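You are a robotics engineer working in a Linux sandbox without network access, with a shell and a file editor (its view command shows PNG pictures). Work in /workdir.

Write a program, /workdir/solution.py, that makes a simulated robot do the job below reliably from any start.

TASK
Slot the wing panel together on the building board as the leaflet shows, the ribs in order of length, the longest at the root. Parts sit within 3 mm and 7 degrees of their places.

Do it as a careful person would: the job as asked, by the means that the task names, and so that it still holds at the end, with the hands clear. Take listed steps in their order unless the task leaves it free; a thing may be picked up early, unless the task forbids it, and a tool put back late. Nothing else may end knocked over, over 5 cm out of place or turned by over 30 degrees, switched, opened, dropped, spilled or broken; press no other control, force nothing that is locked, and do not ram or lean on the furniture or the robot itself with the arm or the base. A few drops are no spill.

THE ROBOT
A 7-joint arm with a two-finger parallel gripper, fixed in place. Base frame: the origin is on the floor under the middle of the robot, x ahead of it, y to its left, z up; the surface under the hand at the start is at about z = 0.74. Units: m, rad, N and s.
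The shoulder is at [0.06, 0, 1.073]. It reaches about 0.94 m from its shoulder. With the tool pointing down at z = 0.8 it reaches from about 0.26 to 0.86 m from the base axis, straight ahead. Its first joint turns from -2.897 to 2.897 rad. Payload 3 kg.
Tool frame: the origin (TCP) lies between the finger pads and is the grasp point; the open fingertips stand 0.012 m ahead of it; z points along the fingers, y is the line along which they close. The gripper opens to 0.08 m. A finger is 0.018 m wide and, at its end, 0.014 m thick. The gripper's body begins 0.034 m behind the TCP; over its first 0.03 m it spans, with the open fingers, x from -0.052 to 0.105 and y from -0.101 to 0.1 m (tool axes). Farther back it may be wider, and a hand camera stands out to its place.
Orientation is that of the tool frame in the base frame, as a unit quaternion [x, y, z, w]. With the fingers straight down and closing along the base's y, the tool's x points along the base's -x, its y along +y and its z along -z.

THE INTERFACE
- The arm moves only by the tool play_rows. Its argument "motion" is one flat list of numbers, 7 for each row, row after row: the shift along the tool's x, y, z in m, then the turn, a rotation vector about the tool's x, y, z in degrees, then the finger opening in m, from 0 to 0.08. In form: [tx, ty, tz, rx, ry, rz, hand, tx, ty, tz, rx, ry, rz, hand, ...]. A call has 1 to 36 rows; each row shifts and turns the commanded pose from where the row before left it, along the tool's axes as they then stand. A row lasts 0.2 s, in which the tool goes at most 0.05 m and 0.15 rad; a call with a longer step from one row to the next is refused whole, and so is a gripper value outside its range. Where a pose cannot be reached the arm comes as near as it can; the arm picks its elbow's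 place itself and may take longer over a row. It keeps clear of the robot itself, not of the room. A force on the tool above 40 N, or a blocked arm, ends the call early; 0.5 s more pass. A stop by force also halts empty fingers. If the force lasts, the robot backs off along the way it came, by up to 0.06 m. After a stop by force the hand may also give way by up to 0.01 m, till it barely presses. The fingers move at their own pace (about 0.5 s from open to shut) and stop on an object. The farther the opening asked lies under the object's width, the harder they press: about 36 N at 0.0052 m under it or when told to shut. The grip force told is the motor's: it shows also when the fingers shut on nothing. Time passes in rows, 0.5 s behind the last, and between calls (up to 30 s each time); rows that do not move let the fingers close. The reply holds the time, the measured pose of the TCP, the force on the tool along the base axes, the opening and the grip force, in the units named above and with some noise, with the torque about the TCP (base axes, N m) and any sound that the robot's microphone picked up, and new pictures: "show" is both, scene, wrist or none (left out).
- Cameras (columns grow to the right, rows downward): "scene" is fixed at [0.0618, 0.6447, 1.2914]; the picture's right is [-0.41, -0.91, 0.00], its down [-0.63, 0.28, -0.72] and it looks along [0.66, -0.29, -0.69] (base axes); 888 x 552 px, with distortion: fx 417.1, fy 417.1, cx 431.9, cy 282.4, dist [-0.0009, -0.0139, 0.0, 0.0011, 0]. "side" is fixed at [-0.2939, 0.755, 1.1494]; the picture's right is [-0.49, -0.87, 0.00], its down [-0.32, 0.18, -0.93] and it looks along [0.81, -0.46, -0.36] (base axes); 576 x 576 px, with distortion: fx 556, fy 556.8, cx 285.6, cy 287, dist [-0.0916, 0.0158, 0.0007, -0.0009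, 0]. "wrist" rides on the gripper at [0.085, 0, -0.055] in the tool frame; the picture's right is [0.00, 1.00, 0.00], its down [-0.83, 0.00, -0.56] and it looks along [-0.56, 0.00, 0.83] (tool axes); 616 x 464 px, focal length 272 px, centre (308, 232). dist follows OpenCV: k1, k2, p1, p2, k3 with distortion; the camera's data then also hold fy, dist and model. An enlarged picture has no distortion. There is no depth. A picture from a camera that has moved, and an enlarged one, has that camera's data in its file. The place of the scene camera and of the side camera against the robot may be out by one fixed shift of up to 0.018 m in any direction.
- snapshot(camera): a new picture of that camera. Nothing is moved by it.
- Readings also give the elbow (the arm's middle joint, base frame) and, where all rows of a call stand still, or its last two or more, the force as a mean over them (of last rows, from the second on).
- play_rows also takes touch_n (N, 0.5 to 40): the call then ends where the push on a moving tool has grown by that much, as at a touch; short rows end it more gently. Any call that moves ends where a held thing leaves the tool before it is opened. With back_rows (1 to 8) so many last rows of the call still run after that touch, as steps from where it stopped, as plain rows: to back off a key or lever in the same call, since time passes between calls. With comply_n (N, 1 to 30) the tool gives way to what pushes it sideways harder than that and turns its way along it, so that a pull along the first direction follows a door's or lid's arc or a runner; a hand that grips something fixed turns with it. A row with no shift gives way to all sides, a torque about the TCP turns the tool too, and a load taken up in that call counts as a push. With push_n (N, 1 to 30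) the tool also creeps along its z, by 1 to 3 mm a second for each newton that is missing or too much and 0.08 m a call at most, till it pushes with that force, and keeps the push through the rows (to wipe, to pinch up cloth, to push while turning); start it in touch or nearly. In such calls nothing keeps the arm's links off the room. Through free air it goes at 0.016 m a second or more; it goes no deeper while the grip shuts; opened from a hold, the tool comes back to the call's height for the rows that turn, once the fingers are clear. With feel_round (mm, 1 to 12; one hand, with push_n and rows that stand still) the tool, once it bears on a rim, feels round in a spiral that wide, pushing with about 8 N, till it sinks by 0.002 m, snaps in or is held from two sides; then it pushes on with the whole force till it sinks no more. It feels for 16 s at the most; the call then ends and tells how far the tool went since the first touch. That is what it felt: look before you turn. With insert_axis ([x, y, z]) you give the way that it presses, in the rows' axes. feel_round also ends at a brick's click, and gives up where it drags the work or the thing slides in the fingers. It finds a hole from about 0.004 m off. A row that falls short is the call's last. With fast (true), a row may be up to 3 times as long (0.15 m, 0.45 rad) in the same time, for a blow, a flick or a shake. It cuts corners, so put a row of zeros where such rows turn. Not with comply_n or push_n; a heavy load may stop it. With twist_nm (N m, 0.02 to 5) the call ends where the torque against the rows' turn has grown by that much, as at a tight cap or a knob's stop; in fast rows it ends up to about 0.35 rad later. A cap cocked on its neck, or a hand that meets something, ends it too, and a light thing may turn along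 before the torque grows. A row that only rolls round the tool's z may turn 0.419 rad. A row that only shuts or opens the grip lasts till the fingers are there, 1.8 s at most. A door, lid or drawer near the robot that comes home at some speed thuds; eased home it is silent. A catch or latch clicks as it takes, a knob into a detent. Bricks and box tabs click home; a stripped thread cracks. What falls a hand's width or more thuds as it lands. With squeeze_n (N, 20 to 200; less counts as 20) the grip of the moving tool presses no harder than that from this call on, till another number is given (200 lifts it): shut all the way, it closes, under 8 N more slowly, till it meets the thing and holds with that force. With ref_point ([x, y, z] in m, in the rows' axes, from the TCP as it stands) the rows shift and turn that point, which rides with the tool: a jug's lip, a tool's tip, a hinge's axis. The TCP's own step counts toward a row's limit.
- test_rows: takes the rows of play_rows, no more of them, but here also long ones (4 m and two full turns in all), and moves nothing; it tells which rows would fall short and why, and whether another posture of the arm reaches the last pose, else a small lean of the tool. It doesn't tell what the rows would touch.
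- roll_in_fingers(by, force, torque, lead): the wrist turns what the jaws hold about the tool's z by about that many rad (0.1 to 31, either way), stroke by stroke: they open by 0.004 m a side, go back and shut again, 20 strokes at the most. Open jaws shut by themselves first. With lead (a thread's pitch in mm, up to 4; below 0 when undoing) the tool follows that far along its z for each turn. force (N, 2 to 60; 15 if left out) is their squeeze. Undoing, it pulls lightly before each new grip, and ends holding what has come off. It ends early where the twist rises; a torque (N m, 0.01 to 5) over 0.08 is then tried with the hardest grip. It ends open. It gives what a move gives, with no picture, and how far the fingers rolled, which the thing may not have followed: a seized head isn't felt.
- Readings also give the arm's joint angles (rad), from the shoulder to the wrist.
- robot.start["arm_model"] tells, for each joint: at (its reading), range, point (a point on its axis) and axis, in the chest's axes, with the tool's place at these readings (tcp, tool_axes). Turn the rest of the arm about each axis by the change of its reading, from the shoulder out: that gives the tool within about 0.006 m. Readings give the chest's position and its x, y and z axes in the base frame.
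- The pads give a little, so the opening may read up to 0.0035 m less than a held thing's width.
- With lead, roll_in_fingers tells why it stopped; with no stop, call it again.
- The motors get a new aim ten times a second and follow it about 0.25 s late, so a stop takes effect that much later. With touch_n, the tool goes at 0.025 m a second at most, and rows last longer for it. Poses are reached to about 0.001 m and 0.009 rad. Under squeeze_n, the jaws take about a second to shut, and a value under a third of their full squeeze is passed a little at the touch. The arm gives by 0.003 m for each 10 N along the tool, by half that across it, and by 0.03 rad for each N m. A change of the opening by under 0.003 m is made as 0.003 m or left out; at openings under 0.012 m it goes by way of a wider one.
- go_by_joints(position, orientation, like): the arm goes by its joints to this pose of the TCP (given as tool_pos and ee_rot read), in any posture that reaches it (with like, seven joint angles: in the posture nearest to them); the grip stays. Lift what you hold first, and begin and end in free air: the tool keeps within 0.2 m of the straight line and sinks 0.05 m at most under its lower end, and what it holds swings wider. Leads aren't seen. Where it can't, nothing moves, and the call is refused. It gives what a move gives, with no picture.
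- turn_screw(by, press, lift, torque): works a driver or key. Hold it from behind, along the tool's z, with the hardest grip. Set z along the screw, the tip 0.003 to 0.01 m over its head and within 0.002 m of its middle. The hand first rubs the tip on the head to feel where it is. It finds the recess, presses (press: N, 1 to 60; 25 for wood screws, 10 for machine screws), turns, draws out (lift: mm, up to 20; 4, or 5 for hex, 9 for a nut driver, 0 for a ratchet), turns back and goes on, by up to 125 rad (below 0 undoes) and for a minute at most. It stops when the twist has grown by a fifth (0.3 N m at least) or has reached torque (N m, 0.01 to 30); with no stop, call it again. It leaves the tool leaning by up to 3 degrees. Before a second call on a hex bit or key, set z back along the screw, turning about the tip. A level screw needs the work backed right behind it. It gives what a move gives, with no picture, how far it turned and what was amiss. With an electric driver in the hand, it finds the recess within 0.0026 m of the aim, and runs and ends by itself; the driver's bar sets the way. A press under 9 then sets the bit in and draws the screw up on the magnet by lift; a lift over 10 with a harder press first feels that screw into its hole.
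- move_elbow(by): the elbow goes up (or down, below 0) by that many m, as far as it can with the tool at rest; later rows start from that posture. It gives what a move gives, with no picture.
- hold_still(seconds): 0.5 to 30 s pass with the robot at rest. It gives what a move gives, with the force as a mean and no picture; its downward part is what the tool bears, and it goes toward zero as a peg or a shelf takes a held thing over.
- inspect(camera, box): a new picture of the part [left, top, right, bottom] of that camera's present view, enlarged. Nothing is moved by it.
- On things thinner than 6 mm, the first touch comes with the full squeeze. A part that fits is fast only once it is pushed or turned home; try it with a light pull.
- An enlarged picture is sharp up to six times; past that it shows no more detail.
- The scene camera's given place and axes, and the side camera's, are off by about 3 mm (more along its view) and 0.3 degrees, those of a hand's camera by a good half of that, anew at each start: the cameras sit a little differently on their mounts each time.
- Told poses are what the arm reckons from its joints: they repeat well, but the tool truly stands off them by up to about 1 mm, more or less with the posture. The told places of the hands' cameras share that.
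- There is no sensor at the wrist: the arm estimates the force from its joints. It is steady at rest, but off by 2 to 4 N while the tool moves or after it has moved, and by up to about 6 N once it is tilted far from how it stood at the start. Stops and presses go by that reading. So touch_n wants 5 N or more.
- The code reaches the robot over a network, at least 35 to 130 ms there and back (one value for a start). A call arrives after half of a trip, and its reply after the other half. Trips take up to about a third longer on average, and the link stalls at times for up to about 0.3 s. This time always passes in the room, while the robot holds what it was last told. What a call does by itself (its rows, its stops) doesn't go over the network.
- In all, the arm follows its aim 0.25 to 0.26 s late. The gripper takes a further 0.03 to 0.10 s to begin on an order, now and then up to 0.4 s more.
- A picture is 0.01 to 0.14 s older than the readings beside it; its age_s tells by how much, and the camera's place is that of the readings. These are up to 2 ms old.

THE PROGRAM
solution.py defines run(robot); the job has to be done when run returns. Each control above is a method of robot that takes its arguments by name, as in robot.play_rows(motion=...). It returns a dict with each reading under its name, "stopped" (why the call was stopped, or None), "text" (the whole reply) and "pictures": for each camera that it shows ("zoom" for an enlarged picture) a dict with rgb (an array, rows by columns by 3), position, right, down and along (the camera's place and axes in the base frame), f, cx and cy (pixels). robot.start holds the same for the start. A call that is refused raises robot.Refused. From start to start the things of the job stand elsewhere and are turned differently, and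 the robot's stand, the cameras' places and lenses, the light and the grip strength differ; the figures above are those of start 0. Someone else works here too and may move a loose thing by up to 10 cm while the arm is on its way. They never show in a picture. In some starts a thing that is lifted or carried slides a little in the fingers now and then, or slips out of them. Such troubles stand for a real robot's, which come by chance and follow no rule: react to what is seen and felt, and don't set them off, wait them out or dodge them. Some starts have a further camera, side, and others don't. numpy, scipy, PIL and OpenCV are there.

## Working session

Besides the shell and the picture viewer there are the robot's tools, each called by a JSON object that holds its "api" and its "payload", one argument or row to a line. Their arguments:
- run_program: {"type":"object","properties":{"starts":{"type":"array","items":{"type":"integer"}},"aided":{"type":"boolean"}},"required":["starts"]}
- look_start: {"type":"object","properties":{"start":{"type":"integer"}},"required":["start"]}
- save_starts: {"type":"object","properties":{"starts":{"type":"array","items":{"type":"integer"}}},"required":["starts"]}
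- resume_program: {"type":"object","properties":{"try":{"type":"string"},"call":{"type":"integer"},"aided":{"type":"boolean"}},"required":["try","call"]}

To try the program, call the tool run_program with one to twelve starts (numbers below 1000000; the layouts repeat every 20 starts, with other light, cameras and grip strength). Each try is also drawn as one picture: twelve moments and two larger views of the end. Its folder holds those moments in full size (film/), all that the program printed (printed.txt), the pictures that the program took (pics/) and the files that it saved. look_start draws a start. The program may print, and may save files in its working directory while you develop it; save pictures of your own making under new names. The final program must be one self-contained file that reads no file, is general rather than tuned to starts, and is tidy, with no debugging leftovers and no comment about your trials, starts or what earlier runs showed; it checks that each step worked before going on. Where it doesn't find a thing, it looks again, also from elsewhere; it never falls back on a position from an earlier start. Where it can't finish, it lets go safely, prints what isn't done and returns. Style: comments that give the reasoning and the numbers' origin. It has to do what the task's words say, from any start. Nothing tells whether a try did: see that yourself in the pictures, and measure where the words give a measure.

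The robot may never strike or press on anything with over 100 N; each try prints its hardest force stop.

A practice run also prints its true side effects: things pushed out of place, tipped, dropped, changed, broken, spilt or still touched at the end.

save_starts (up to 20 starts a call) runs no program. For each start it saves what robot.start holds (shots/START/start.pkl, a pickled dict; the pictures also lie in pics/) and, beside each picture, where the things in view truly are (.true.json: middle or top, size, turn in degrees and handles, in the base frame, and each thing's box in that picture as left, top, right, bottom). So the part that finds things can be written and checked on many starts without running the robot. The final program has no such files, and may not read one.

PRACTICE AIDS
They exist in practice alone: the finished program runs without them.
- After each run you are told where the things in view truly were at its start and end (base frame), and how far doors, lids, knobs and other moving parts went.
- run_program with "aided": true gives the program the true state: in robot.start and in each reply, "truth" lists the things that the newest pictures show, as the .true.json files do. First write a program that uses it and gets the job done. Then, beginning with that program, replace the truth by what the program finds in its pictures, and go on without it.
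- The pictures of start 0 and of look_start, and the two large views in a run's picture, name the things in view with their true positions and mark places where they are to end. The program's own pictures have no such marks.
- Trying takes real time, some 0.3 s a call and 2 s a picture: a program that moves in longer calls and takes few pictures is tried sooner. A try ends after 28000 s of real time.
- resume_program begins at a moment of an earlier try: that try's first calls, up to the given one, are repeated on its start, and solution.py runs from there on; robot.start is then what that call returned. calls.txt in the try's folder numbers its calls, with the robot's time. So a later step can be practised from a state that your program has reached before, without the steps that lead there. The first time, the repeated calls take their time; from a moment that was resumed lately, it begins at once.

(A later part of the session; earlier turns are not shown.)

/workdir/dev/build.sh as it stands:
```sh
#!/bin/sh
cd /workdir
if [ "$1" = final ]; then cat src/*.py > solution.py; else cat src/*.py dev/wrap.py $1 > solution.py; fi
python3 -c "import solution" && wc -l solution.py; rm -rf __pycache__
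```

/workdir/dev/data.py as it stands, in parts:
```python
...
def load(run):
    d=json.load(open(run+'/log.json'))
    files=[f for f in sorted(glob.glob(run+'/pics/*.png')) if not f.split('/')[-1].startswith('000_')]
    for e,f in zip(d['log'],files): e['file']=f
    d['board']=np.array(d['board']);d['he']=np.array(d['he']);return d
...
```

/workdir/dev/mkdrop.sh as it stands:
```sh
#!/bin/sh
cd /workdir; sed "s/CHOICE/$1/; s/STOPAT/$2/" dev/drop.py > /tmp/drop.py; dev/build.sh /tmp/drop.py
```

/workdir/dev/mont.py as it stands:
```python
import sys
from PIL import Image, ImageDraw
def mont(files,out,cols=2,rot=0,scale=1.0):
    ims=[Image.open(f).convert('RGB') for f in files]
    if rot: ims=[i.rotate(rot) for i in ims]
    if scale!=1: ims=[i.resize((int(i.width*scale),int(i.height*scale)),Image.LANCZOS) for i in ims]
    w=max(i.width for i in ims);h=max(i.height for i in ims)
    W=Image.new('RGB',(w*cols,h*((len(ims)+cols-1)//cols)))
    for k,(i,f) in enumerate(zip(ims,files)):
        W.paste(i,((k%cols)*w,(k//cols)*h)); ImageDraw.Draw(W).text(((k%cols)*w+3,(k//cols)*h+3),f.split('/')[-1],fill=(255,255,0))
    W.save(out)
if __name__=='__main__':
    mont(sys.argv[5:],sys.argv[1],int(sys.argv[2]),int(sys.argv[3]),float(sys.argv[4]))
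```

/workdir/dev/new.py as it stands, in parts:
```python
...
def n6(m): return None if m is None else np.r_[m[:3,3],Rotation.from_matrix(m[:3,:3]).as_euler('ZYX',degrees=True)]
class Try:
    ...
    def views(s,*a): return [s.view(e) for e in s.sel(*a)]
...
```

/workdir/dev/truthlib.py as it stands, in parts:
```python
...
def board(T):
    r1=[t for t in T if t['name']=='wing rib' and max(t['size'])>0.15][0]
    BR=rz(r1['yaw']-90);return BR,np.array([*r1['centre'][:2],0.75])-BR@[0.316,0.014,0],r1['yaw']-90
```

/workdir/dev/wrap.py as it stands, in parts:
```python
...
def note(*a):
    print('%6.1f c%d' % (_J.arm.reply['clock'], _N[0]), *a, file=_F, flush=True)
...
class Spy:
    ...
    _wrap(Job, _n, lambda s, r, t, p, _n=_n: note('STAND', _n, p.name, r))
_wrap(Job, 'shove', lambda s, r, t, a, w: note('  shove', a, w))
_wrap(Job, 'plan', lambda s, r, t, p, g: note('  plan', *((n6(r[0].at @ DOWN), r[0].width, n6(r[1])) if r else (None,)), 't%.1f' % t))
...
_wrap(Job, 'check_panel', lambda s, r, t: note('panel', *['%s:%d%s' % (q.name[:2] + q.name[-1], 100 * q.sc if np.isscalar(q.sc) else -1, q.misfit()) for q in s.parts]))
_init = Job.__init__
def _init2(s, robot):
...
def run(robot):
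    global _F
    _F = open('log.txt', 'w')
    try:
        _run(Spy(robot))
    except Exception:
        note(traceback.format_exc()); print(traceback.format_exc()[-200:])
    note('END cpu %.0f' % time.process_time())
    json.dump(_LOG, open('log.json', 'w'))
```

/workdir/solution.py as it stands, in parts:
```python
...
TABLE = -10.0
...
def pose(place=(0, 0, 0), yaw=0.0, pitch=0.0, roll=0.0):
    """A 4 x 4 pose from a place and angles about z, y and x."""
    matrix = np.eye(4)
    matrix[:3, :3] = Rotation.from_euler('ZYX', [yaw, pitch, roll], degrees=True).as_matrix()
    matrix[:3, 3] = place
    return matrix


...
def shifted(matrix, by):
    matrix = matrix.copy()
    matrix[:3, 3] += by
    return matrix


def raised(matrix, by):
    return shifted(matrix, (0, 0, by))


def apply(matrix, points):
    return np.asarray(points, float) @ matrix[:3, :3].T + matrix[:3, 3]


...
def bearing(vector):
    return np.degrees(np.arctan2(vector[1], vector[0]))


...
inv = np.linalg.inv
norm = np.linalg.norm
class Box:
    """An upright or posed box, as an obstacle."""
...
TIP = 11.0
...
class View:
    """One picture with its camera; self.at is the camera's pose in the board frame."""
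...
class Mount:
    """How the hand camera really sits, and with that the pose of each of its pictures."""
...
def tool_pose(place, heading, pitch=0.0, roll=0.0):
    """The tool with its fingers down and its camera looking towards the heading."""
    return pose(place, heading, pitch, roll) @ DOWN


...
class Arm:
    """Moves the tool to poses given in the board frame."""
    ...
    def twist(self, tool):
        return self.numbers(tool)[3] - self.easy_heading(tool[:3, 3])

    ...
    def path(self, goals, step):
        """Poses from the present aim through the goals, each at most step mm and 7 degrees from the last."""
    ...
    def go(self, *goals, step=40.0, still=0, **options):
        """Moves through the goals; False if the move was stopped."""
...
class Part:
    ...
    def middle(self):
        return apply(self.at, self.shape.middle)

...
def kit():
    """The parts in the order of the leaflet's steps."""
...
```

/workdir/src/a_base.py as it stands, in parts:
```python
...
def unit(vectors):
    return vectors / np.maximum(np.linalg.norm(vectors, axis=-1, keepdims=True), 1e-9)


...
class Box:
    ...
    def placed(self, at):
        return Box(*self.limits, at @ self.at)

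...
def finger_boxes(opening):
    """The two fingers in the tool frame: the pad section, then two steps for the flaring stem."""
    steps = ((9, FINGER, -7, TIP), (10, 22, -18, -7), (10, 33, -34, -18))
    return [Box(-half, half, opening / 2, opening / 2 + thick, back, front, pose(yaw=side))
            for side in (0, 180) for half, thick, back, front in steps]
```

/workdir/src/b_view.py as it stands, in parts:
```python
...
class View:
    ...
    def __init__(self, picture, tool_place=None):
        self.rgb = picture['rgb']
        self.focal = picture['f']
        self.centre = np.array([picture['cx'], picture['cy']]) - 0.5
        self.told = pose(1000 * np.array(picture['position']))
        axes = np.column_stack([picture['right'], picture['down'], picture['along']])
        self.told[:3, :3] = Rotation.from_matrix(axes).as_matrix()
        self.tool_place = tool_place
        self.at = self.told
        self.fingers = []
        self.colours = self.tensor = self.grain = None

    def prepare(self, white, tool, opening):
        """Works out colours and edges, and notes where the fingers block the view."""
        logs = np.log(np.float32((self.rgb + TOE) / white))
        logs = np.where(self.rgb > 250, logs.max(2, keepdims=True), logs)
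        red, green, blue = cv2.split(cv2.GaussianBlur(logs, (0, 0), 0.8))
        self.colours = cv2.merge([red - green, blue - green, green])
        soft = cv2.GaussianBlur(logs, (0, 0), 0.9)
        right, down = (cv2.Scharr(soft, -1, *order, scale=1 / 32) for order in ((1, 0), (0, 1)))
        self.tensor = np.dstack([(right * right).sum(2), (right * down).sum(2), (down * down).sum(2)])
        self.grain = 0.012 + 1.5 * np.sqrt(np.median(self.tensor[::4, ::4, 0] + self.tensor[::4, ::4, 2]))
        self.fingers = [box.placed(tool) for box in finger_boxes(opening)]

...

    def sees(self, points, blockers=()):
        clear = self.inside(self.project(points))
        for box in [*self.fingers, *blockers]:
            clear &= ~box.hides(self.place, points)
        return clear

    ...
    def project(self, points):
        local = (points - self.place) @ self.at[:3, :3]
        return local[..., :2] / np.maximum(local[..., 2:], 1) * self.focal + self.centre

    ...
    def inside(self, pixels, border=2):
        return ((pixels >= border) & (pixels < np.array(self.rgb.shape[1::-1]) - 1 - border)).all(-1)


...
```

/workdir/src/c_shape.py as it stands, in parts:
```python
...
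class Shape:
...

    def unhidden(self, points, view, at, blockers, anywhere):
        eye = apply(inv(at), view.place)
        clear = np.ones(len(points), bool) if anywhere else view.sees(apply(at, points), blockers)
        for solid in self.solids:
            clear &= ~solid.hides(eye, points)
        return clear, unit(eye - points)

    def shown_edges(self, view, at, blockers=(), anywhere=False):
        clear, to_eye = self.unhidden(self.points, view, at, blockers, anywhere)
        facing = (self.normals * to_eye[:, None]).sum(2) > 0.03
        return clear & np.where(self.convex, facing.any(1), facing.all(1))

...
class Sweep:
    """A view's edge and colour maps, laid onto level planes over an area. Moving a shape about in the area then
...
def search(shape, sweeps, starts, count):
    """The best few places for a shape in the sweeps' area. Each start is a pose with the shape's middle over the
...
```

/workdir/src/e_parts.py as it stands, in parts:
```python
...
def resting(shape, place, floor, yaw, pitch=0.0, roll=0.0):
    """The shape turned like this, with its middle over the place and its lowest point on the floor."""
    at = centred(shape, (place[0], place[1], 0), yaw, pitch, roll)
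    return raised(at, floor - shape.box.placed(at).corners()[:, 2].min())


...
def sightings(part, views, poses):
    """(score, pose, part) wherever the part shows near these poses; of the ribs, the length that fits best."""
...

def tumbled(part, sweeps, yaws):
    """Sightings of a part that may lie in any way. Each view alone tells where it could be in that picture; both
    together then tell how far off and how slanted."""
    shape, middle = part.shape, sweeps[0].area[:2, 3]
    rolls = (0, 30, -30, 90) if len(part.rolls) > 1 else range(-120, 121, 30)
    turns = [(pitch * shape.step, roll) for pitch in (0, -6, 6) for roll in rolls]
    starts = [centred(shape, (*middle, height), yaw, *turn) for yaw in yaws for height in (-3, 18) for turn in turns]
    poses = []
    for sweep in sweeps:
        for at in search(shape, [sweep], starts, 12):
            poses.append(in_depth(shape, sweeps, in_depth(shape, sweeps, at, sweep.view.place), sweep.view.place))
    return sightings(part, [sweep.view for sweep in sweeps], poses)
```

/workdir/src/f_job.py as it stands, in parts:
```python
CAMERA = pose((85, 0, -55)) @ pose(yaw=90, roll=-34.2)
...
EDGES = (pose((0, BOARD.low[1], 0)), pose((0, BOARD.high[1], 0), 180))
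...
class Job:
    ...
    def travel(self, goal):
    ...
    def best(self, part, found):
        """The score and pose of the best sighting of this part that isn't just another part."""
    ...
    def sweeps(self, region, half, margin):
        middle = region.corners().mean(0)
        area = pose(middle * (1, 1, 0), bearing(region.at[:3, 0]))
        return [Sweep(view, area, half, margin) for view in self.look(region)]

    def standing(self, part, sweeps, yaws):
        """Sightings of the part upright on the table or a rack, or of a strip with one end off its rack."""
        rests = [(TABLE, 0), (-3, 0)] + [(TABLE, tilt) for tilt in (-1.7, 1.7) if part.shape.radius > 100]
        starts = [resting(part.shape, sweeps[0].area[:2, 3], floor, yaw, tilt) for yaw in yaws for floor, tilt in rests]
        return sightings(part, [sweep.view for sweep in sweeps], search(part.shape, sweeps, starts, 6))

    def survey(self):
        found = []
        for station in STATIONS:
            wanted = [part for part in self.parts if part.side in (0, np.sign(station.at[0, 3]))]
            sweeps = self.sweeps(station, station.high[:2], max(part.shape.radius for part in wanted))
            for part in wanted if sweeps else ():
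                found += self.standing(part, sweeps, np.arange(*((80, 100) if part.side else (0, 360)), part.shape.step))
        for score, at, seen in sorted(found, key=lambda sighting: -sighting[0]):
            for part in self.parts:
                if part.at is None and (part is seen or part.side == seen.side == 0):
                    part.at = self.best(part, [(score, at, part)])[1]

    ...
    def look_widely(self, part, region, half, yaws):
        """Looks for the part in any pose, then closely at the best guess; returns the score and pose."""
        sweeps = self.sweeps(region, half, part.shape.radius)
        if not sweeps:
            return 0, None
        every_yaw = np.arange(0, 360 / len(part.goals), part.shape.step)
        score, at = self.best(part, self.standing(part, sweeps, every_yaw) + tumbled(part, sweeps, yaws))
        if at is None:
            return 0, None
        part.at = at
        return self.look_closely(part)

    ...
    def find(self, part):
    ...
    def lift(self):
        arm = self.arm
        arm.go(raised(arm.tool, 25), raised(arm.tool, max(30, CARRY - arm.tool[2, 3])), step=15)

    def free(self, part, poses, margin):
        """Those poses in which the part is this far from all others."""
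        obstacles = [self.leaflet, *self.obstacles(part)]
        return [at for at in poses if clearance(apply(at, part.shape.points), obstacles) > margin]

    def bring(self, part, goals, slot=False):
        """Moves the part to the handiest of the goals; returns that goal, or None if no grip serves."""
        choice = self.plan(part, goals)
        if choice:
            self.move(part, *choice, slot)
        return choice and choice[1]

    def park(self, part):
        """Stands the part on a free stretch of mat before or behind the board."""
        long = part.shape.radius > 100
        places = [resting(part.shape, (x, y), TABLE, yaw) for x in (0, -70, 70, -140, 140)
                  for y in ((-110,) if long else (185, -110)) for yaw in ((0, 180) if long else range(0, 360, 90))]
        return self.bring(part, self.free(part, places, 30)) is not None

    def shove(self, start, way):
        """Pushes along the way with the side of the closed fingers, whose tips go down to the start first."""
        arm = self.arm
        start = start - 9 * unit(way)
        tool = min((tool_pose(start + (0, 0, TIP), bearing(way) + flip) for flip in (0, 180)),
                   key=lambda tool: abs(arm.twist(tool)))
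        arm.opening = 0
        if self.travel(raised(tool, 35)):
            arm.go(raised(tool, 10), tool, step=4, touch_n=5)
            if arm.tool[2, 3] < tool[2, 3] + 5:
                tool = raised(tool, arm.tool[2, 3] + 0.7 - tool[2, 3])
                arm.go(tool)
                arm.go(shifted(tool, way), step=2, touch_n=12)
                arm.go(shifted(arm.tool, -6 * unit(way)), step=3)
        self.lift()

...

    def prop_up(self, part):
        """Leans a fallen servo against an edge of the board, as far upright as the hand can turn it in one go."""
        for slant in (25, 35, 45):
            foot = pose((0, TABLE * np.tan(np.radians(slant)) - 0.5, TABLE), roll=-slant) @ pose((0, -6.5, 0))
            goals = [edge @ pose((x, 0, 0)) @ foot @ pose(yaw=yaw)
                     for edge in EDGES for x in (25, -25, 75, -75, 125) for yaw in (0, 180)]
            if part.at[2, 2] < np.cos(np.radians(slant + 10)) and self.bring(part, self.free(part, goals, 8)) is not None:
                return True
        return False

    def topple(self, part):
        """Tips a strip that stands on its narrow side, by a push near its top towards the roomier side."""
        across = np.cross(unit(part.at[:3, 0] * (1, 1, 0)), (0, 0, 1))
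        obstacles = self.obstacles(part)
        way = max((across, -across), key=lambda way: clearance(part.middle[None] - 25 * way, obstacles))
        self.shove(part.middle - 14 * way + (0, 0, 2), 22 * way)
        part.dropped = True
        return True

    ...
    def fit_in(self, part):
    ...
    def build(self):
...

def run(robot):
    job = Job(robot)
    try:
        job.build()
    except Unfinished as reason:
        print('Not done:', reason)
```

{"api": "run_program", "payload": {
  "starts": [28,31]
}}

```text
start 28: the program ran to its end; ended at 314 s after 146 calls; force stops 0; side effects: none; picture: runs/017_start28/film.png
truly, at the start (base frame, m): main spar middle [0.259, 0.693, 0.757], turned 45.0 degrees; low spar middle [0.282, 0.67, 0.755], turned 45.0 degrees; trailing edge middle [0.389, 0.616, 0.752], turned 43.0 degrees; leading edge middle [0.332, 0.62, 0.753], turned 45.0 degrees; carbon spar middle [0.306, 0.646, 0.751], turned 45.0 degrees; wing rib middle [0.684, 0.147, 0.759], turned 45.0 degrees; wing rib middle [0.791, 0.282, 0.759], turned 45.0 degrees; wing rib middle [0.622, 0.198, 0.759], turned 45.0 degrees; wing rib middle [0.814, 0.249, 0.759], turned 45.0 degrees; wing rib middle [0.702, 0.108, 0.759], turned 45.0 degrees; wing rib middle [0.643, 0.162, 0.759], turned 45.0 degrees; wing rib middle [0.75, 0.298, 0.759], turned 45.0 degrees; wing servo middle [0.69, 0.338, 0.755], turned -108.0 degrees; wing servo middle [0.667, 0.42, 0.755], turned 91.0 degrees; battery deck middle [0.207, 0.745, 0.748], turned -45.0 degrees; orange propeller middle [0.081, 0.696, 0.747], turned -45.0 degrees
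truly, at the end (base frame, m): main spar middle [0.402, 0.31, 0.741], turned 135.0 degrees; low spar middle [0.282, 0.67, 0.755], turned 45.0 degrees; trailing edge middle [0.52, 0.429, 0.754], turned 127.0 degrees; leading edge middle [0.329, 0.621, 0.753], turned 46.0 degrees; carbon spar middle [0.306, 0.646, 0.751], turned 45.0 degrees; wing rib middle [0.684, 0.147, 0.759], turned 45.0 degrees; wing rib middle [0.791, 0.282, 0.759], turned 45.0 degrees; wing rib middle [0.622, 0.198, 0.759], turned 45.0 degrees; wing rib middle [0.814, 0.249, 0.759], turned 45.0 degrees; wing rib middle [0.702, 0.108, 0.759], turned 45.0 degrees; wing rib middle [0.643, 0.162, 0.759], turned 45.0 degrees; wing rib middle [0.75, 0.298, 0.759], turned 45.0 degrees; wing servo middle [0.69, 0.338, 0.755], turned -108.0 degrees; wing servo middle [0.667, 0.42, 0.755], turned 91.0 degrees; wing leaflet middle [0.747, 0.592, 0.873], turned -39.0 degrees
the brown spar cannot be gripped where it lies
Not done: the brown spar cannot be gripped where it lies

start 31: the program ran to its end; ended at 383 s after 178 calls; force stops 0; side effects: none; picture: runs/017_start31/film.png
truly, at the start (base frame, m): main spar middle [0.259, 0.693, 0.757], turned 45.0 degrees; low spar middle [0.282, 0.67, 0.755], turned 45.0 degrees; trailing edge middle [0.358, 0.6, 0.752], turned 44.0 degrees; leading edge middle [0.332, 0.62, 0.753], turned 45.0 degrees; carbon spar middle [0.306, 0.646, 0.751], turned 45.0 degrees; wing rib middle [0.684, 0.147, 0.759], turned 45.0 degrees; wing rib middle [0.791, 0.282, 0.759], turned 45.0 degrees; wing rib middle [0.622, 0.198, 0.759], turned 45.0 degrees; wing rib middle [0.814, 0.249, 0.759], turned 45.0 degrees; wing rib middle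 [0.702, 0.108, 0.759], turned 45.0 degrees; wing rib middle [0.643, 0.162, 0.759], turned 45.0 degrees; wing rib middle [0.75, 0.298, 0.759], turned 45.0 degrees; wing servo middle [0.304, 0.803, 0.755], turned -13.0 degrees; wing servo middle [0.712, 0.447, 0.755], turned 131.0 degrees; white propeller middle [0.016, 0.631, 0.747], turned -45.0 degrees; orange propeller middle [0.049, 0.664, 0.747], turned -45.0 degrees
truly, at the end (base frame, m): main spar middle [0.451, 0.36, 0.759], turned 135.0 degrees; low spar middle [0.292, 0.654, 0.749], turned 46.0 degrees; trailing edge middle [0.521, 0.429, 0.754], turned 127.0 degrees; leading edge middle [0.332, 0.62, 0.753], turned 45.0 degrees; carbon spar middle [0.306, 0.646, 0.751], turned 45.0 degrees; wing rib middle [0.684, 0.147, 0.759], turned 45.0 degrees; wing rib middle [0.791, 0.282, 0.759], turned 45.0 degrees; wing rib middle [0.622, 0.198, 0.759], turned 45.0 degrees; wing rib middle [0.814, 0.249, 0.759], turned 45.0 degrees; wing rib middle [0.702, 0.108, 0.759], turned 45.0 degrees; wing rib middle [0.643, 0.162, 0.759], turned 45.0 degrees; wing rib middle [0.75, 0.298, 0.759], turned 45.0 degrees; wing servo middle [0.304, 0.803, 0.755], turned -13.0 degrees; wing servo middle [0.712, 0.447, 0.755], turned 131.0 degrees; battery deck middle [0.207, 0.745, 0.748], turned -45.0 degrees; white propeller middle [0.114, 0.729, 0.747], turned -45.0 degrees
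the pale spar cannot be gripped where it lies
Not done: the pale spar cannot be gripped where it lies
```

```bash
cd /workdir && cat > dev/show.py <<'E'
import sys,re,glob
r=glob.glob('/workdir/runs/'+sys.argv[1].replace('_','_start'))[0];lo,hi=(int(a) for a in (sys.argv[2:4] or (47,9999)))
for l in open(r+'/log.txt'):
    g=re.match(r'\s*[\d.]+ c(\d+) (.*)',l)
    if g and lo<=int(g[1])<=hi and 'panel' not in l:
        l=re.sub(' +',' ',g[2]).replace('[ ','[').replace(' ]',']').replace('play_rows stopped in ','').replace('trailing edge','TE').replace('-0. ','0 ').replace('. ',' ').replace('.]',']')
        l=re.sub(r' t[\d.]+$','',l)
        if len(sys.argv)<5: l=re.sub(r' was \[.*','',l)
        print(g[1],l[:170])
E
python3 dev/show.py 017_28; echo; python3 dev/show.py 017_31 75 999
```

```text
49 survey t20.7 
55 close TE True 126 [-225.2 137.7 -2 87.6 0 -2.1] 126 110 109
55  plan [0 0 12.5 0 0 0] 16.0 [0 98.8 0 172 0 0]
59  pick [-225.4 137.8 -2.6 87.6 0.1 -2.1] w15.4 [0.5 0.2 -0.3]
62 DROP at [-225.3 138.1 71.6]
74 close TE True 126 [-225.1 137.7 -2.3 87.5 0 -0.7] 126 110 104
74 WIDE TE [-225.3 137.9] 55 126
74  plan [0 0 12.5 0 0 0] 16.0 [0 98.8 0 172 0 0]
78  pick [-225.2 137.8 -2.3 87.5 0 -0.7] w15.4 [-0.2 0.2 -0.4]
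82  seat [0 0.3 0.1] [2.2 3.5 3.3]
90 close TE True 116 [0 98 -0.7 172 0 -1.2] 116 104 103
95 close brown spar True 102 [-371.8 100.3 -2.3 90 0 -0.1] 102 83 79
95  plan [0 0 17 0 0 0] 3 [0 0 0 180 0 0]
100  pick [-371.3 100.1 -2.1 90 0 0] w2.8 [-0.4 -0.2 -0.6]
103 DROP at [-200 53.4 72.4]
115 close brown spar True 84 [-237.2 68.3 7.2 111.6 -1.7 93.8] 84 66 65
115 WIDE brown spar [-200.1 53.5] 55 84
115  plan None
115  plan None
115 STAND park brown spar False
115  plan [0 10 9.5 0 0 -90] 19.0 [0 -71.3 1.5 180 0 90]
120  pick [-237.1 67.9 7.5 111.6 -1.7 93.8] w18.5 [-0.2 0.3 -3.1]
124  stop row 9: touch [0.1 -60.2 12.1] [1.1 1 0.2] w18.5
129  stop row 10: touch [0.2 -98.9 2.4] [-0.9 2.4 0] w0.0
131  stop row 10: touch [-0.2 -87.8 2.1] [0.1 1.5 0.4] w0.0
133  shove [0 -89.5 -12] [0 24 0]
133 STAND brown spar True
137 close brown spar False 51 [-3.6 -75.2 -12.1 -180 0 22.7] 51
146 close brown spar False 65 [-4.4 -78.1 -7.4 180 0.1 36.7] 65 64 64
146 WIDE brown spar [0 -61.3] 55 65
146  plan None
146  plan None
146 STAND park brown spar False
146 FAILED the brown spar cannot be gripped where it lies
146 END cpu 50

80 close TE True 124 [-186.3 105 5 97.7 4.8 -12.7] 124 108 106
80  plan [25 0 12.5 0 0 0] 16.0 [0 98.8 0 172 0 0]
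83  stop row 6: touch [-192.7 131.4 19.6] [-0.7 -0.2 2.6] w27.8
84  PICKFAIL [-186.6 105.5 4.6 97.7 4.6 -12.4] w27.8 [0 0.6 4.7]
91 close TE True 123 [-186.4 105.1 4.6 97.7 4.8 -12.6] 123 106 103
91  plan [-25 0 12.5 0 0 0] 16.0 [0 98.8 0 172 0 0]
95  pick [-186.7 105.5 3.8 97.7 4.5 -12] w15.2 [0.2 0.2 -0]
99  seat [0.1 0.2 0.1] [-1.9 -0.5 6.2]
108 close TE True 113 [0.3 99.3 -0.1 172.1 0 -1.1] 113 101 100
113 close brown spar True 104 [-371.8 99.9 -2.3 90 0.1 -0.3] 104 84 82
113  plan [0 0 17 0 0 0] 3 [0 0 0 180 0 0]
117  pick [-371.9 99.8 -2 90 0.1 -0.2] w2.6 [0.2 0.2 -0.2]
120 DROP at [-342.9 92.4 71.5]
132 close brown spar True 104 [-372 99.2 -2.3 90 0.1 -0.3] 104 85 82
132 WIDE brown spar [-342.9 92.1] 55 104
132  plan [0 0 17 0 0 0] 3 [0 0 0 180 0 0]
136  pick [-372 99.2 -1.8 89.9 0 -0.2] w2.6 [0.3 0.3 -0.2]
140  stop row 9: touch [0.1 0.5 16.7] [-1 -0.2 1.9] w2.6
140  seat [0.4 0.5 -0] [-1 -0.2 1.9]
148 close brown spar True 102 [-0.1 0.4 0 -179.9 0 0.1] 102 79 78
153 close pale spar True 111 [-338.9 100.1 -2.2 90 0.1 0.1] 111 91 88
153  plan [0 0 16 0 0 0] 3 [0 35.9 0 180 0 0]
158  pick [-339.1 99.9 -1.9 90 -0.1 0.2] w2.4 [0.5 0.1 -0.7]
161 DROP at [-260.3 85.3 72.6]
173 close pale spar True 96 [-313.4 95.7 -0.7 91.4 0 -90.7] 96 78 73
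173 WIDE pale spar [-260.2 85.2] 55 96
173  plan None
173  plan None
173 STAND park pale spar False
173  plan None
173  plan None
173 STAND pale spar False
178 close carbon spar True 113 [-304.7 100 -2.5 90 0.1 -1.4] 113 101 95
178  plan None
178 STAND park carbon spar False
178 FAILED the pale spar cannot be gripped where it lies
178 END cpu 53
```

```bash
cd /workdir && python3 - <<'E'
p='dev/wrap.py';s=open(p).read()
s=s.replace("_init = Job.__init__","""import pickle, base64, zlib
_ST = {}
_find = Job.find
def _find2(s, part):
    _ST[_N[0]] = pickle.dumps(dict(arm={k: v for k, v in vars(s.arm).items() if k not in ('robot', 'reply')}, mount=vars(s.mount), leaflet=s.leaflet.at,
                      lens=(s.lens.focal, s.lens.centre), parts=[(q.at, q.dropped, q.placed) for q in s.parts], part=part.name))
    return _find(s, part)
Job.find = _find2
def restore(robot, blob):
    global _J, _F
    _F = open('log.txt', 'w'); st = pickle.loads(base64.b64decode(blob))
    s = _J = Job.__new__(Job); s.robot = Spy(robot); s.arm = Arm.__new__(Arm); vars(s.arm).update(st['arm']); s.arm.robot = s.robot; s.arm.reply = robot.start
    s.mount = Mount(CAMERA); vars(s.mount).update(st['mount']); s.parts = kit(); s.load = np.zeros((0, 3)); s.leaflet = Box(-230, 230, 0, 60, 0, 300, st['leaflet'])
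    s.lens = View(dict(rgb=np.zeros((464, 616, 3), np.uint8), f=st['lens'][0], cx=st['lens'][1][0] + .5, cy=st['lens'][1][1] + .5, position=[0, 0, 0], right=[1, 0, 0], down=[0, 1, 0], along=[0, 0, 1]))
    for q, x in zip(s.parts, st['parts']): q.at, q.dropped, q.placed = x
    return s, next(q for q in s.parts if q.name == st['part'])
def finish():
    note('END cpu %.0f' % time.process_time())
    json.dump(_LOG, open('log.json', 'w')); pickle.dump(_ST, open('states.pkl', 'wb'))
_init = Job.__init__""")
s=s.replace("""    note('END cpu %.0f' % time.process_time())
    json.dump(_LOG, open('log.json', 'w'))
""","""    finish()
""") if s.endswith("json.dump(_LOG, open('log.json', 'w'))\n") else s
open(p,'w').write(s)

p='src/f_job.py';s=open(p).read()
old=s[s.index("    def shove("):s.index("    def prop_up(")]
s=s.replace(old,'''    def shove(self, *spots, across):
        """Leads the lower edge of the closed fingers' side, which faces across, through these spots."""
        arm = self.arm
        heading = min(bearing(across), bearing(-across), key=lambda heading: abs(arm.twist(tool_pose(spots[0], heading))))
        tools = [tool_pose(spot - 9 * across + (0, 0, TIP), heading) for spot in spots]
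        arm.opening = 0
        if self.travel(raised(tools[0], 35)) and arm.go(raised(tools[0], 10), tools[0], step=8, touch_n=8):
            arm.go(*tools[1:], step=1.5, touch_n=12)
            arm.go(shifted(arm.tool, -6 * across + (0, 0, 1)), step=2)
        self.lift()

    def stand_up(self, part):
        """Lays a plate on the board with its lower edge jutting out, and presses that edge down beside the board.
        The plate swings up and is left leaning steeply enough to be gripped by its faces."""
        shape = part.shape
        jut = min(0.43 * shape.box.high[2], 9)
        for edge in EDGES:
            goals = [edge @ pose((x - way * shape.middle[0], -jut, 1.5), 90 - 90 * way, 0, -90 * way)
                     for x in (0, 12, -12, 25, -25, *((100, -100) if shape.radius < 100 else ())) for way in (1, -1)]
            goals = [goal for goal in self.free(part, goals, 2) if self.free(part, [shifted(goal, -15 * edge[:3, 1])], 15)]
            goal = self.bring(part, goals)
            if goal is not None:
                if not part.dropped and norm(part.at[:3, 3] - goal[:3, 3]) < 5:
                    x, y, _ = apply(inv(edge) @ goal, shape.middle / 2)
                    self.shove(*apply(edge, [(x, -5, 6), (x, -5, -6)]), across=edge[:3, 1])
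                    part.at = edge @ pose((0, -4.5, TABLE), roll=72) @ pose((0, jut, -1.5)) @ inv(edge) @ goal
                return True
        return False

''')
s=s.replace("self.shove(part.middle - 14 * way + (0, 0, 2), 22 * way)","self.shove(*(part.middle + (0, 0, 2) + reach * way for reach in (-12, 8)), across=way)")
open(p,'w').write(s)
p='dev/wrap.py';s=open(p).read()
s=s.replace("lambda s, r, t, a, w: note('  shove', a, w)","lambda s, r, t, *a, across: note('  shove', *a)")
open(p,'w').write(s)
E
tail -8 dev/wrap.py
cat > dev/mkres.py <<'E'
"""mkres.py TRY CALL [script]: solution.py that goes on from that call (a call at which find began)."""
import sys,pickle,base64,glob,os
r=glob.glob('/workdir/runs/'+sys.argv[1].replace('_','_start'))[0];S=pickle.load(open(r+'/states.pkl','rb'))
if len(sys.argv)<3: print({k:pickle.loads(v)['part'] for k,v in S.items()});sys.exit()
body=open(sys.argv[3]).read() if len(sys.argv)>3 else 'def script(job, part):\n    job.fit_in(part)\n'
open('/tmp/res.py','w').write(body+'''
def run(robot):
    job, part = restore(robot, %r)
    try: script(job, part)
    except Exception as e: note(traceback.format_exc()[-600:]); print(repr(e))
    finish()
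'''%base64.b64encode(S[int(sys.argv[2])]))
os.system('/workdir/dev/build.sh /tmp/res.py')
E
python3 - <<'E'
import sys;sys.path.insert(0,'/workdir/dev')
from new import *
t=Try('017_28');F=[e['file'] for e in t.log if e['call']>=134][:6]
mont([F[0],F[1],F[4],F[5]],'/tmp/a.png',2,0,.8)
E
```

```text
def run(robot):
    global _F
    _F = open('log.txt', 'w')
    try:
        _run(Spy(robot))
    except Exception:
        note(traceback.format_exc()); print(traceback.format_exc()[-200:])
    finish()
```

View /tmp/a.png

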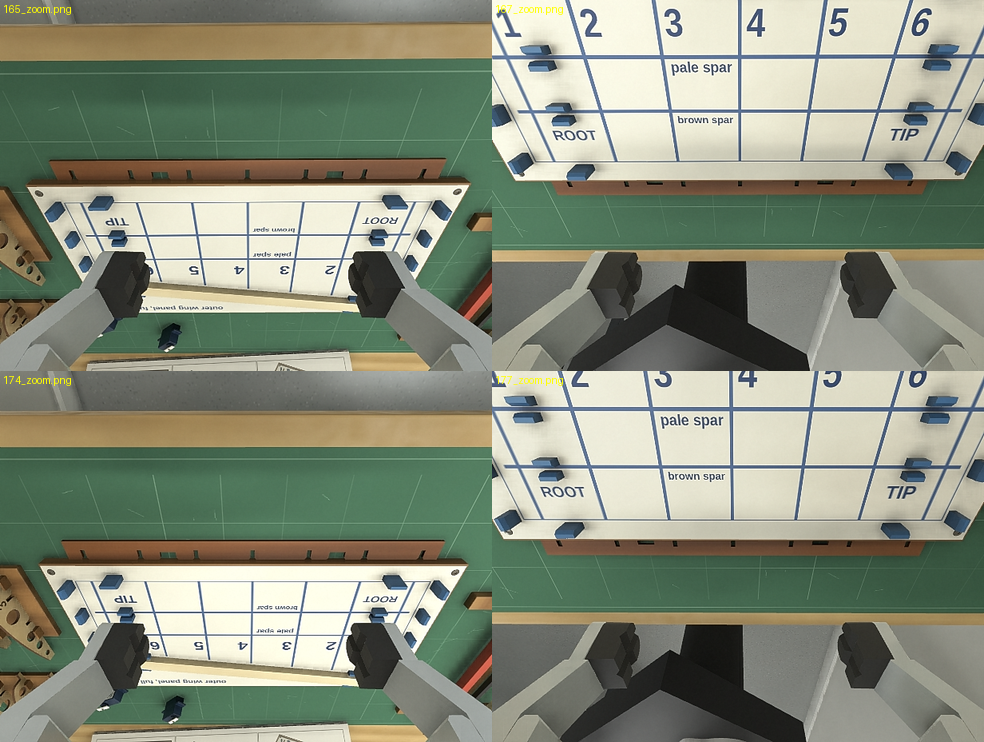

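```bash
cd /workdir && python3 - <<'E'
p='src/b_view.py';s=open(p).read()
s=s.replace('''    def sees(self, points, blockers=()):
        clear = self.inside(self.project(points))
        for box in [*self.fingers, *blockers]:
''','''    def sees(self, points):
        clear = self.inside(self.project(points))
        for box in self.blockers:
''').replace("self.fingers = []","self.blockers = []").replace("self.fingers = [box.placed(tool) for box in finger_boxes(opening)]","self.blockers = [raised_board, *(box.placed(tool) for box in finger_boxes(opening))]".replace('raised_board','BOARD.placed(pose((0, 0, -1.5)))'))
open(p,'w').write(s)
p='src/c_shape.py';s=open(p).read()
s=s.replace(", blockers=()","").replace(", blockers","")
open(p,'w').write(s)
p='src/e_parts.py';s=open(p).read()
old=s[s.index("def tumbled("):]
s=s.replace(old,'''def standing(part, sweeps, yaws, rolls=(0,)):
    """Sightings of the part level on the table, a rack or the board, or of a strip with one end off its rack."""
    shape, found = part.shape, []
    rests = [(TABLE, 0), (-3, 0), (0, 0)] + [(TABLE, tilt) for tilt in (-1.7, 1.7) if shape.radius > 100]
    for roll in rolls:
        starts = [resting(shape, sweeps[0].area[:2, 3], floor, yaw, tilt, roll) for yaw in yaws for floor, tilt in rests]
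        found += search(shape, sweeps, starts, 6)
    return sightings(part, [sweep.view for sweep in sweeps], found)


'''+old)
open(p,'w').write(s)
p='src/f_job.py';s=open(p).read()
old=s[s.index("    def standing("):s.index("    def survey(")]
s=s.replace(old,"")
s=s.replace("self.standing(part, sweeps, np.arange","standing(part, sweeps, np.arange")
s=s.replace("""        every_yaw = np.arange(0, 360 / len(part.goals), part.shape.step)
        score, at = self.best(part, self.standing(part, sweeps, every_yaw) + tumbled(part, sweeps, yaws))
""","""        every_yaw = np.arange(0, 360 / len(part.goals), part.shape.step)
        score, at = self.best(part, standing(part, sweeps, every_yaw, (0, 90, -90)) + tumbled(part, sweeps, yaws))
""")
open(p,'w').write(s)
E
cat > /tmp/t17.py <<'E'
import sys;sys.path.insert(0,'/workdir/dev')
from new import *
t=Try('017_28');p=kit()[1];V=t.views('look_widely',134,146)
S=[Sweep(v,pose((0,-61,0)),(55,55),166) for v in V];t0=time.time()
for s,a,_ in standing(p,S,np.arange(0,180,p.shape.step),(0,90,-90)): print('S',round(s,2),n6(a))
print(time.time()-t0)
for s,a,_ in sorted(tumbled(p,S,180+1.5*p.shape.step*np.arange(-14,15)),key=lambda x:-x[0])[:4]: print(round(s,2),n6(a))
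E
python3 /tmp/t17.py; dev/mkdrop.sh "name in ('brown spar','pale spar')" "rib 1"
```

```text
S 0.74 [  0.3 -79.2  -8.4 180.   -0.1  92. ]
S 0.57 [ -49.8  -79.1   -8.3 -180.    -0.1   92.2]
S 0.74 [  0.3 -79.1  -8.4  -0.    0.1 -91.9]
S 0.52 [-49.8 -79.8  -9.7  -0.1   0.2 -83.8]
S 0.54 [ 17.1 -79.1  -8.4  -0.    0.1 -93.4]
S 0.54 [ 50.3 -79.2  -8.4  -0.    0.1 -93. ]
4.722821950912476
0.65 [   0.3  -79.2   -8.9 -179.7    0.3   81.8]
0.62 [   5.4  -78.1   -6.9 -179.9    0.    39.4]
0.51 [   6.   -56.6   -7.4 -180.     0.   -36.4]
0.51 [  -4.5  -56.7   -7.4 -179.9    0.1  -36. ]
1447 solution.py
```

{"api": "run_program", "payload": {
  "starts": [28]
}}

```text
start 28: the program ran to its end; ended at 336 s after 153 calls; force stops 0; side effects: none; picture: runs/018_start28/film.png
truly, at the start (base frame, m): main spar middle [0.259, 0.693, 0.757], turned 45.0 degrees; low spar middle [0.282, 0.67, 0.755], turned 45.0 degrees; trailing edge middle [0.389, 0.616, 0.752], turned 43.0 degrees; leading edge middle [0.332, 0.62, 0.753], turned 45.0 degrees; carbon spar middle [0.306, 0.646, 0.751], turned 45.0 degrees; wing rib middle [0.684, 0.147, 0.759], turned 45.0 degrees; wing rib middle [0.791, 0.282, 0.759], turned 45.0 degrees; wing rib middle [0.622, 0.198, 0.759], turned 45.0 degrees; wing rib middle [0.814, 0.249, 0.759], turned 45.0 degrees; wing rib middle [0.702, 0.108, 0.759], turned 45.0 degrees; wing rib middle [0.643, 0.162, 0.759], turned 45.0 degrees; wing rib middle [0.75, 0.298, 0.759], turned 45.0 degrees; wing servo middle [0.69, 0.338, 0.755], turned -108.0 degrees; wing servo middle [0.667, 0.42, 0.755], turned 91.0 degrees; battery deck middle [0.207, 0.745, 0.748], turned -45.0 degrees; orange propeller middle [0.081, 0.696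, 0.747], turned -45.0 degrees
truly, at the end (base frame, m): main spar middle [0.451, 0.359, 0.759], turned 135.0 degrees; low spar middle [0.476, 0.385, 0.757], turned 135.0 degrees; trailing edge middle [0.522, 0.429, 0.754], turned 127.0 degrees; leading edge middle [0.332, 0.62, 0.753], turned 45.0 degrees; carbon spar middle [0.306, 0.646, 0.751], turned 45.0 degrees; wing rib middle [0.684, 0.147, 0.759], turned 45.0 degrees; wing rib middle [0.791, 0.282, 0.759], turned 45.0 degrees; wing rib middle [0.622, 0.198, 0.759], turned 45.0 degrees; wing rib middle [0.814, 0.249, 0.759], turned 45.0 degrees; wing rib middle [0.702, 0.108, 0.759], turned 45.0 degrees; wing rib middle [0.643, 0.162, 0.759], turned 45.0 degrees; wing rib middle [0.75, 0.298, 0.759], turned 45.0 degrees; wing servo middle [0.69, 0.338, 0.755], turned -108.0 degrees; wing servo middle [0.667, 0.42, 0.755], turned 91.0 degrees; wing leaflet middle [0.747, 0.592, 0.873], turned -39.0 degrees
Not done: test over
```

```bash
cd /workdir && python3 dev/show.py 018_28 70 999; python3 dev/mkres.py 018_28
```

```text
71 close TE True 113 [0.9 99.5 -0.7 172.1 0 -1.7] 113 102 101
77 close brown spar True 103 [-371.7 99.9 -2.5 90 0 -0.1] 103 84 81
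77  plan [0 0 17 0 0 0] 3 [0 0 0 180 0 0]
82  pick [-371.6 99.6 -1.9 90 0 0.1] w2.8 [-0.1 -0.3 0.3]
85 DROP at [-342.1 91.8 71.8]
97 close brown spar True 98 [-371.9 100.3 -2.8 90 0 -0.3] 98 81 77
97 WIDE brown spar [-342.2 92.1] 55 98
97  plan [0 0 17 0 0 0] 3 [0 0 0 180 0 0]
101  pick [-372.1 100.2 -2.2 90 0 -0.1] w2.8 [0.1 0.3 0.1]
105  stop row 10: touch [-0.5 -0.2 16.8] [0.9 1.6 0.5] w2.8
105  seat [-0.2 -0.2 -0.3] [0.9 1.6 0.5]
113 close brown spar True 98 [-0.4 0.1 -0.5 -179.9 0 -0.5] 98 78 78
118 close pale spar True 112 [-338.7 100 -2.5 90 0 0.5] 112 91 88
118  plan [0 0 16 0 0 0] 3 [0 35.9 0 180 0 0]
122  pick [-338.7 99.7 -2.2 90 -0.1 0.4] w2.5 [-0.1 -0.4 0.5]
125 DROP at [-182.1 69.5 71.8]
137 close pale spar True 107 [-221.4 78.8 4.7 119.5 -1.9 3.1] 107 86 83
137 WIDE pale spar [-182.4 69.8] 55 107
137  plan [0 0 16 0 0 0] 3 [0 35.9 0 180 0 0]
141  pick [-221.4 78.3 5.1 119.5 -1.9 2.9] w2.8 [0.2 -0.2 -0.2]
145  seat [0.1 0.7 -0.5] [-0.5 1.6 4.3]
153 close pale spar True 99 [-0.5 36.3 -0.4 -179.9 0 0] 99 84 83
153 END cpu 54
{48: 'trailing edge', 65: 'trailing edge', 71: 'brown spar', 87: 'brown spar', 108: 'brown spar', 113: 'pale spar', 127: 'pale spar', 148: 'pale spar'}
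```

```bash
cd /workdir && cat > /tmp/s1.py <<'E'
def script(job, part):
    for part in job.parts[1:4]:
        job.find(part); job.park(part); job.find(part)
        across = np.cross(unit(part.at[:3, 0] * (1, 1, 0)), (0, 0, 1)); way = across if across[1] < 0 else -across
        top = part.middle + (0, 0, 4)
        job.shove(top - 8 * way, top + 8 * way, across=way); part.dropped = True
        try: job.fit_in(part)
        except Unfinished as e: note('FAILED', e); break
E
python3 dev/mkres.py 018_28 71 /tmp/s1.py
```

```text
1428 solution.py
```

{"api": "resume_program", "payload": {
  "try": "018_start28",
  "call": 71
}}

```text
start 28: the program ran to its end; ended at 288 s after 60 calls; force stops 0; side effects: none; picture: runs/019_start28/film.png
truly, at the start (base frame, m): main spar middle [0.259, 0.693, 0.757], turned 45.0 degrees; low spar middle [0.282, 0.67, 0.755], turned 45.0 degrees; trailing edge middle [0.389, 0.616, 0.752], turned 43.0 degrees; leading edge middle [0.332, 0.62, 0.753], turned 45.0 degrees; carbon spar middle [0.306, 0.646, 0.751], turned 45.0 degrees; wing rib middle [0.684, 0.147, 0.759], turned 45.0 degrees; wing rib middle [0.791, 0.282, 0.759], turned 45.0 degrees; wing rib middle [0.622, 0.198, 0.759], turned 45.0 degrees; wing rib middle [0.814, 0.249, 0.759], turned 45.0 degrees; wing rib middle [0.702, 0.108, 0.759], turned 45.0 degrees; wing rib middle [0.643, 0.162, 0.759], turned 45.0 degrees; wing rib middle [0.75, 0.298, 0.759], turned 45.0 degrees; wing servo middle [0.69, 0.338, 0.755], turned -108.0 degrees; wing servo middle [0.667, 0.42, 0.755], turned 91.0 degrees; battery deck middle [0.207, 0.745, 0.748], turned -45.0 degrees; orange propeller middle [0.081, 0.696, 0.747], turned -45.0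 degrees
truly, at the end (base frame, m): main spar middle [0.423, 0.296, 0.748], turned -45.0 degrees; low spar middle [0.282, 0.67, 0.755], turned 45.0 degrees; trailing edge middle [0.522, 0.429, 0.754], turned 127.0 degrees; leading edge middle [0.332, 0.62, 0.753], turned 45.0 degrees; carbon spar middle [0.306, 0.646, 0.751], turned 45.0 degrees; wing rib middle [0.684, 0.147, 0.759], turned 45.0 degrees; wing rib middle [0.791, 0.282, 0.759], turned 45.0 degrees; wing rib middle [0.622, 0.198, 0.759], turned 45.0 degrees; wing rib middle [0.814, 0.249, 0.759], turned 45.0 degrees; wing rib middle [0.702, 0.108, 0.759], turned 45.0 degrees; wing rib middle [0.643, 0.162, 0.759], turned 45.0 degrees; wing rib middle [0.75, 0.298, 0.759], turned 45.0 degrees; wing servo middle [0.69, 0.338, 0.755], turned -108.0 degrees; wing servo middle [0.667, 0.42, 0.755], turned 91.0 degrees; wing leaflet middle [0.747, 0.592, 0.873], turned -39.0 degrees
```

```bash
cd /workdir && python3 dev/show.py 019_28 0 999 w; python3 - <<'E'
import sys;sys.path.insert(0,'/workdir/dev')
from new import *
t=Try('019_28');F=[e['file'] for e in t.log]
mont(F[-2:],'/tmp/a.png',2,0,1)
E
```

```text
6 close brown spar True 103 [-371.6 100 -2.4 90 0 -0.3] 103 85 81 was [-371.7 100.4 -2.5 90 -0.1 -0.3]
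6  plan [0 0 17 0 0 0] 3 [0 -110 -10 180 0 0]
11  pick [-371.8 99.5 -1.9 90 0 -0.1] w2.8 [0.7 0.7 -0.3]
15  stop row 11: touch [-1.1 -109.9 11.2] [-0.1 1.7 -0.5] w2.5
18 STAND park brown spar True
24 close brown spar True 109 [-1.3 -109.6 -10.3 179.8 0 -0.8] 109 87 69 was [-0.4 -109.9 -5.5 179.8 -0.1 -0.1]
29  shove [-1.3 -101.7 3.2] [-1.3 -117.7 3.2]
38 close brown spar True 89 [-1 -110.9 -8.7 -0.2 0 89.5] 89 70 67 was [-1.1 -110.7 -8.9 -0.2 0 88.9]
38 WIDE brown spar [-1.3 -109.7] 55 89
38  plan None
38  plan None
38 STAND park brown spar False
38  plan [0 10 9.5 180 0 90] 19.0 [25 -67.7 1.5 180 0 90]
43  stop row 4: touch [-0.6 -120 2.4] [0.1 1 1.8] w25.2
44  pick [-0.9 -110.9 -8.4 -0.2 0 89.6] w18.2 [0.4 0.3 0.7]
54  stop row 9: touch [24.9 -73.5 11.4] [0.2 1.7 0.8] w0.0
56  shove [25 -64.5 6] [25 -64.5 -6]
56 STAND brown spar True
60 close brown spar True 77 [24.7 -71 -9.7 -180 -0.1 45.5] 77 67 64 was [25 -64 -10 180 0 18]
60  plan None
60  plan None
60 STAND park brown spar False
60  plan None
60  plan None
60 STAND brown spar False
60 FAILED the brown spar cannot be gripped where it lies
60 END cpu 16
```

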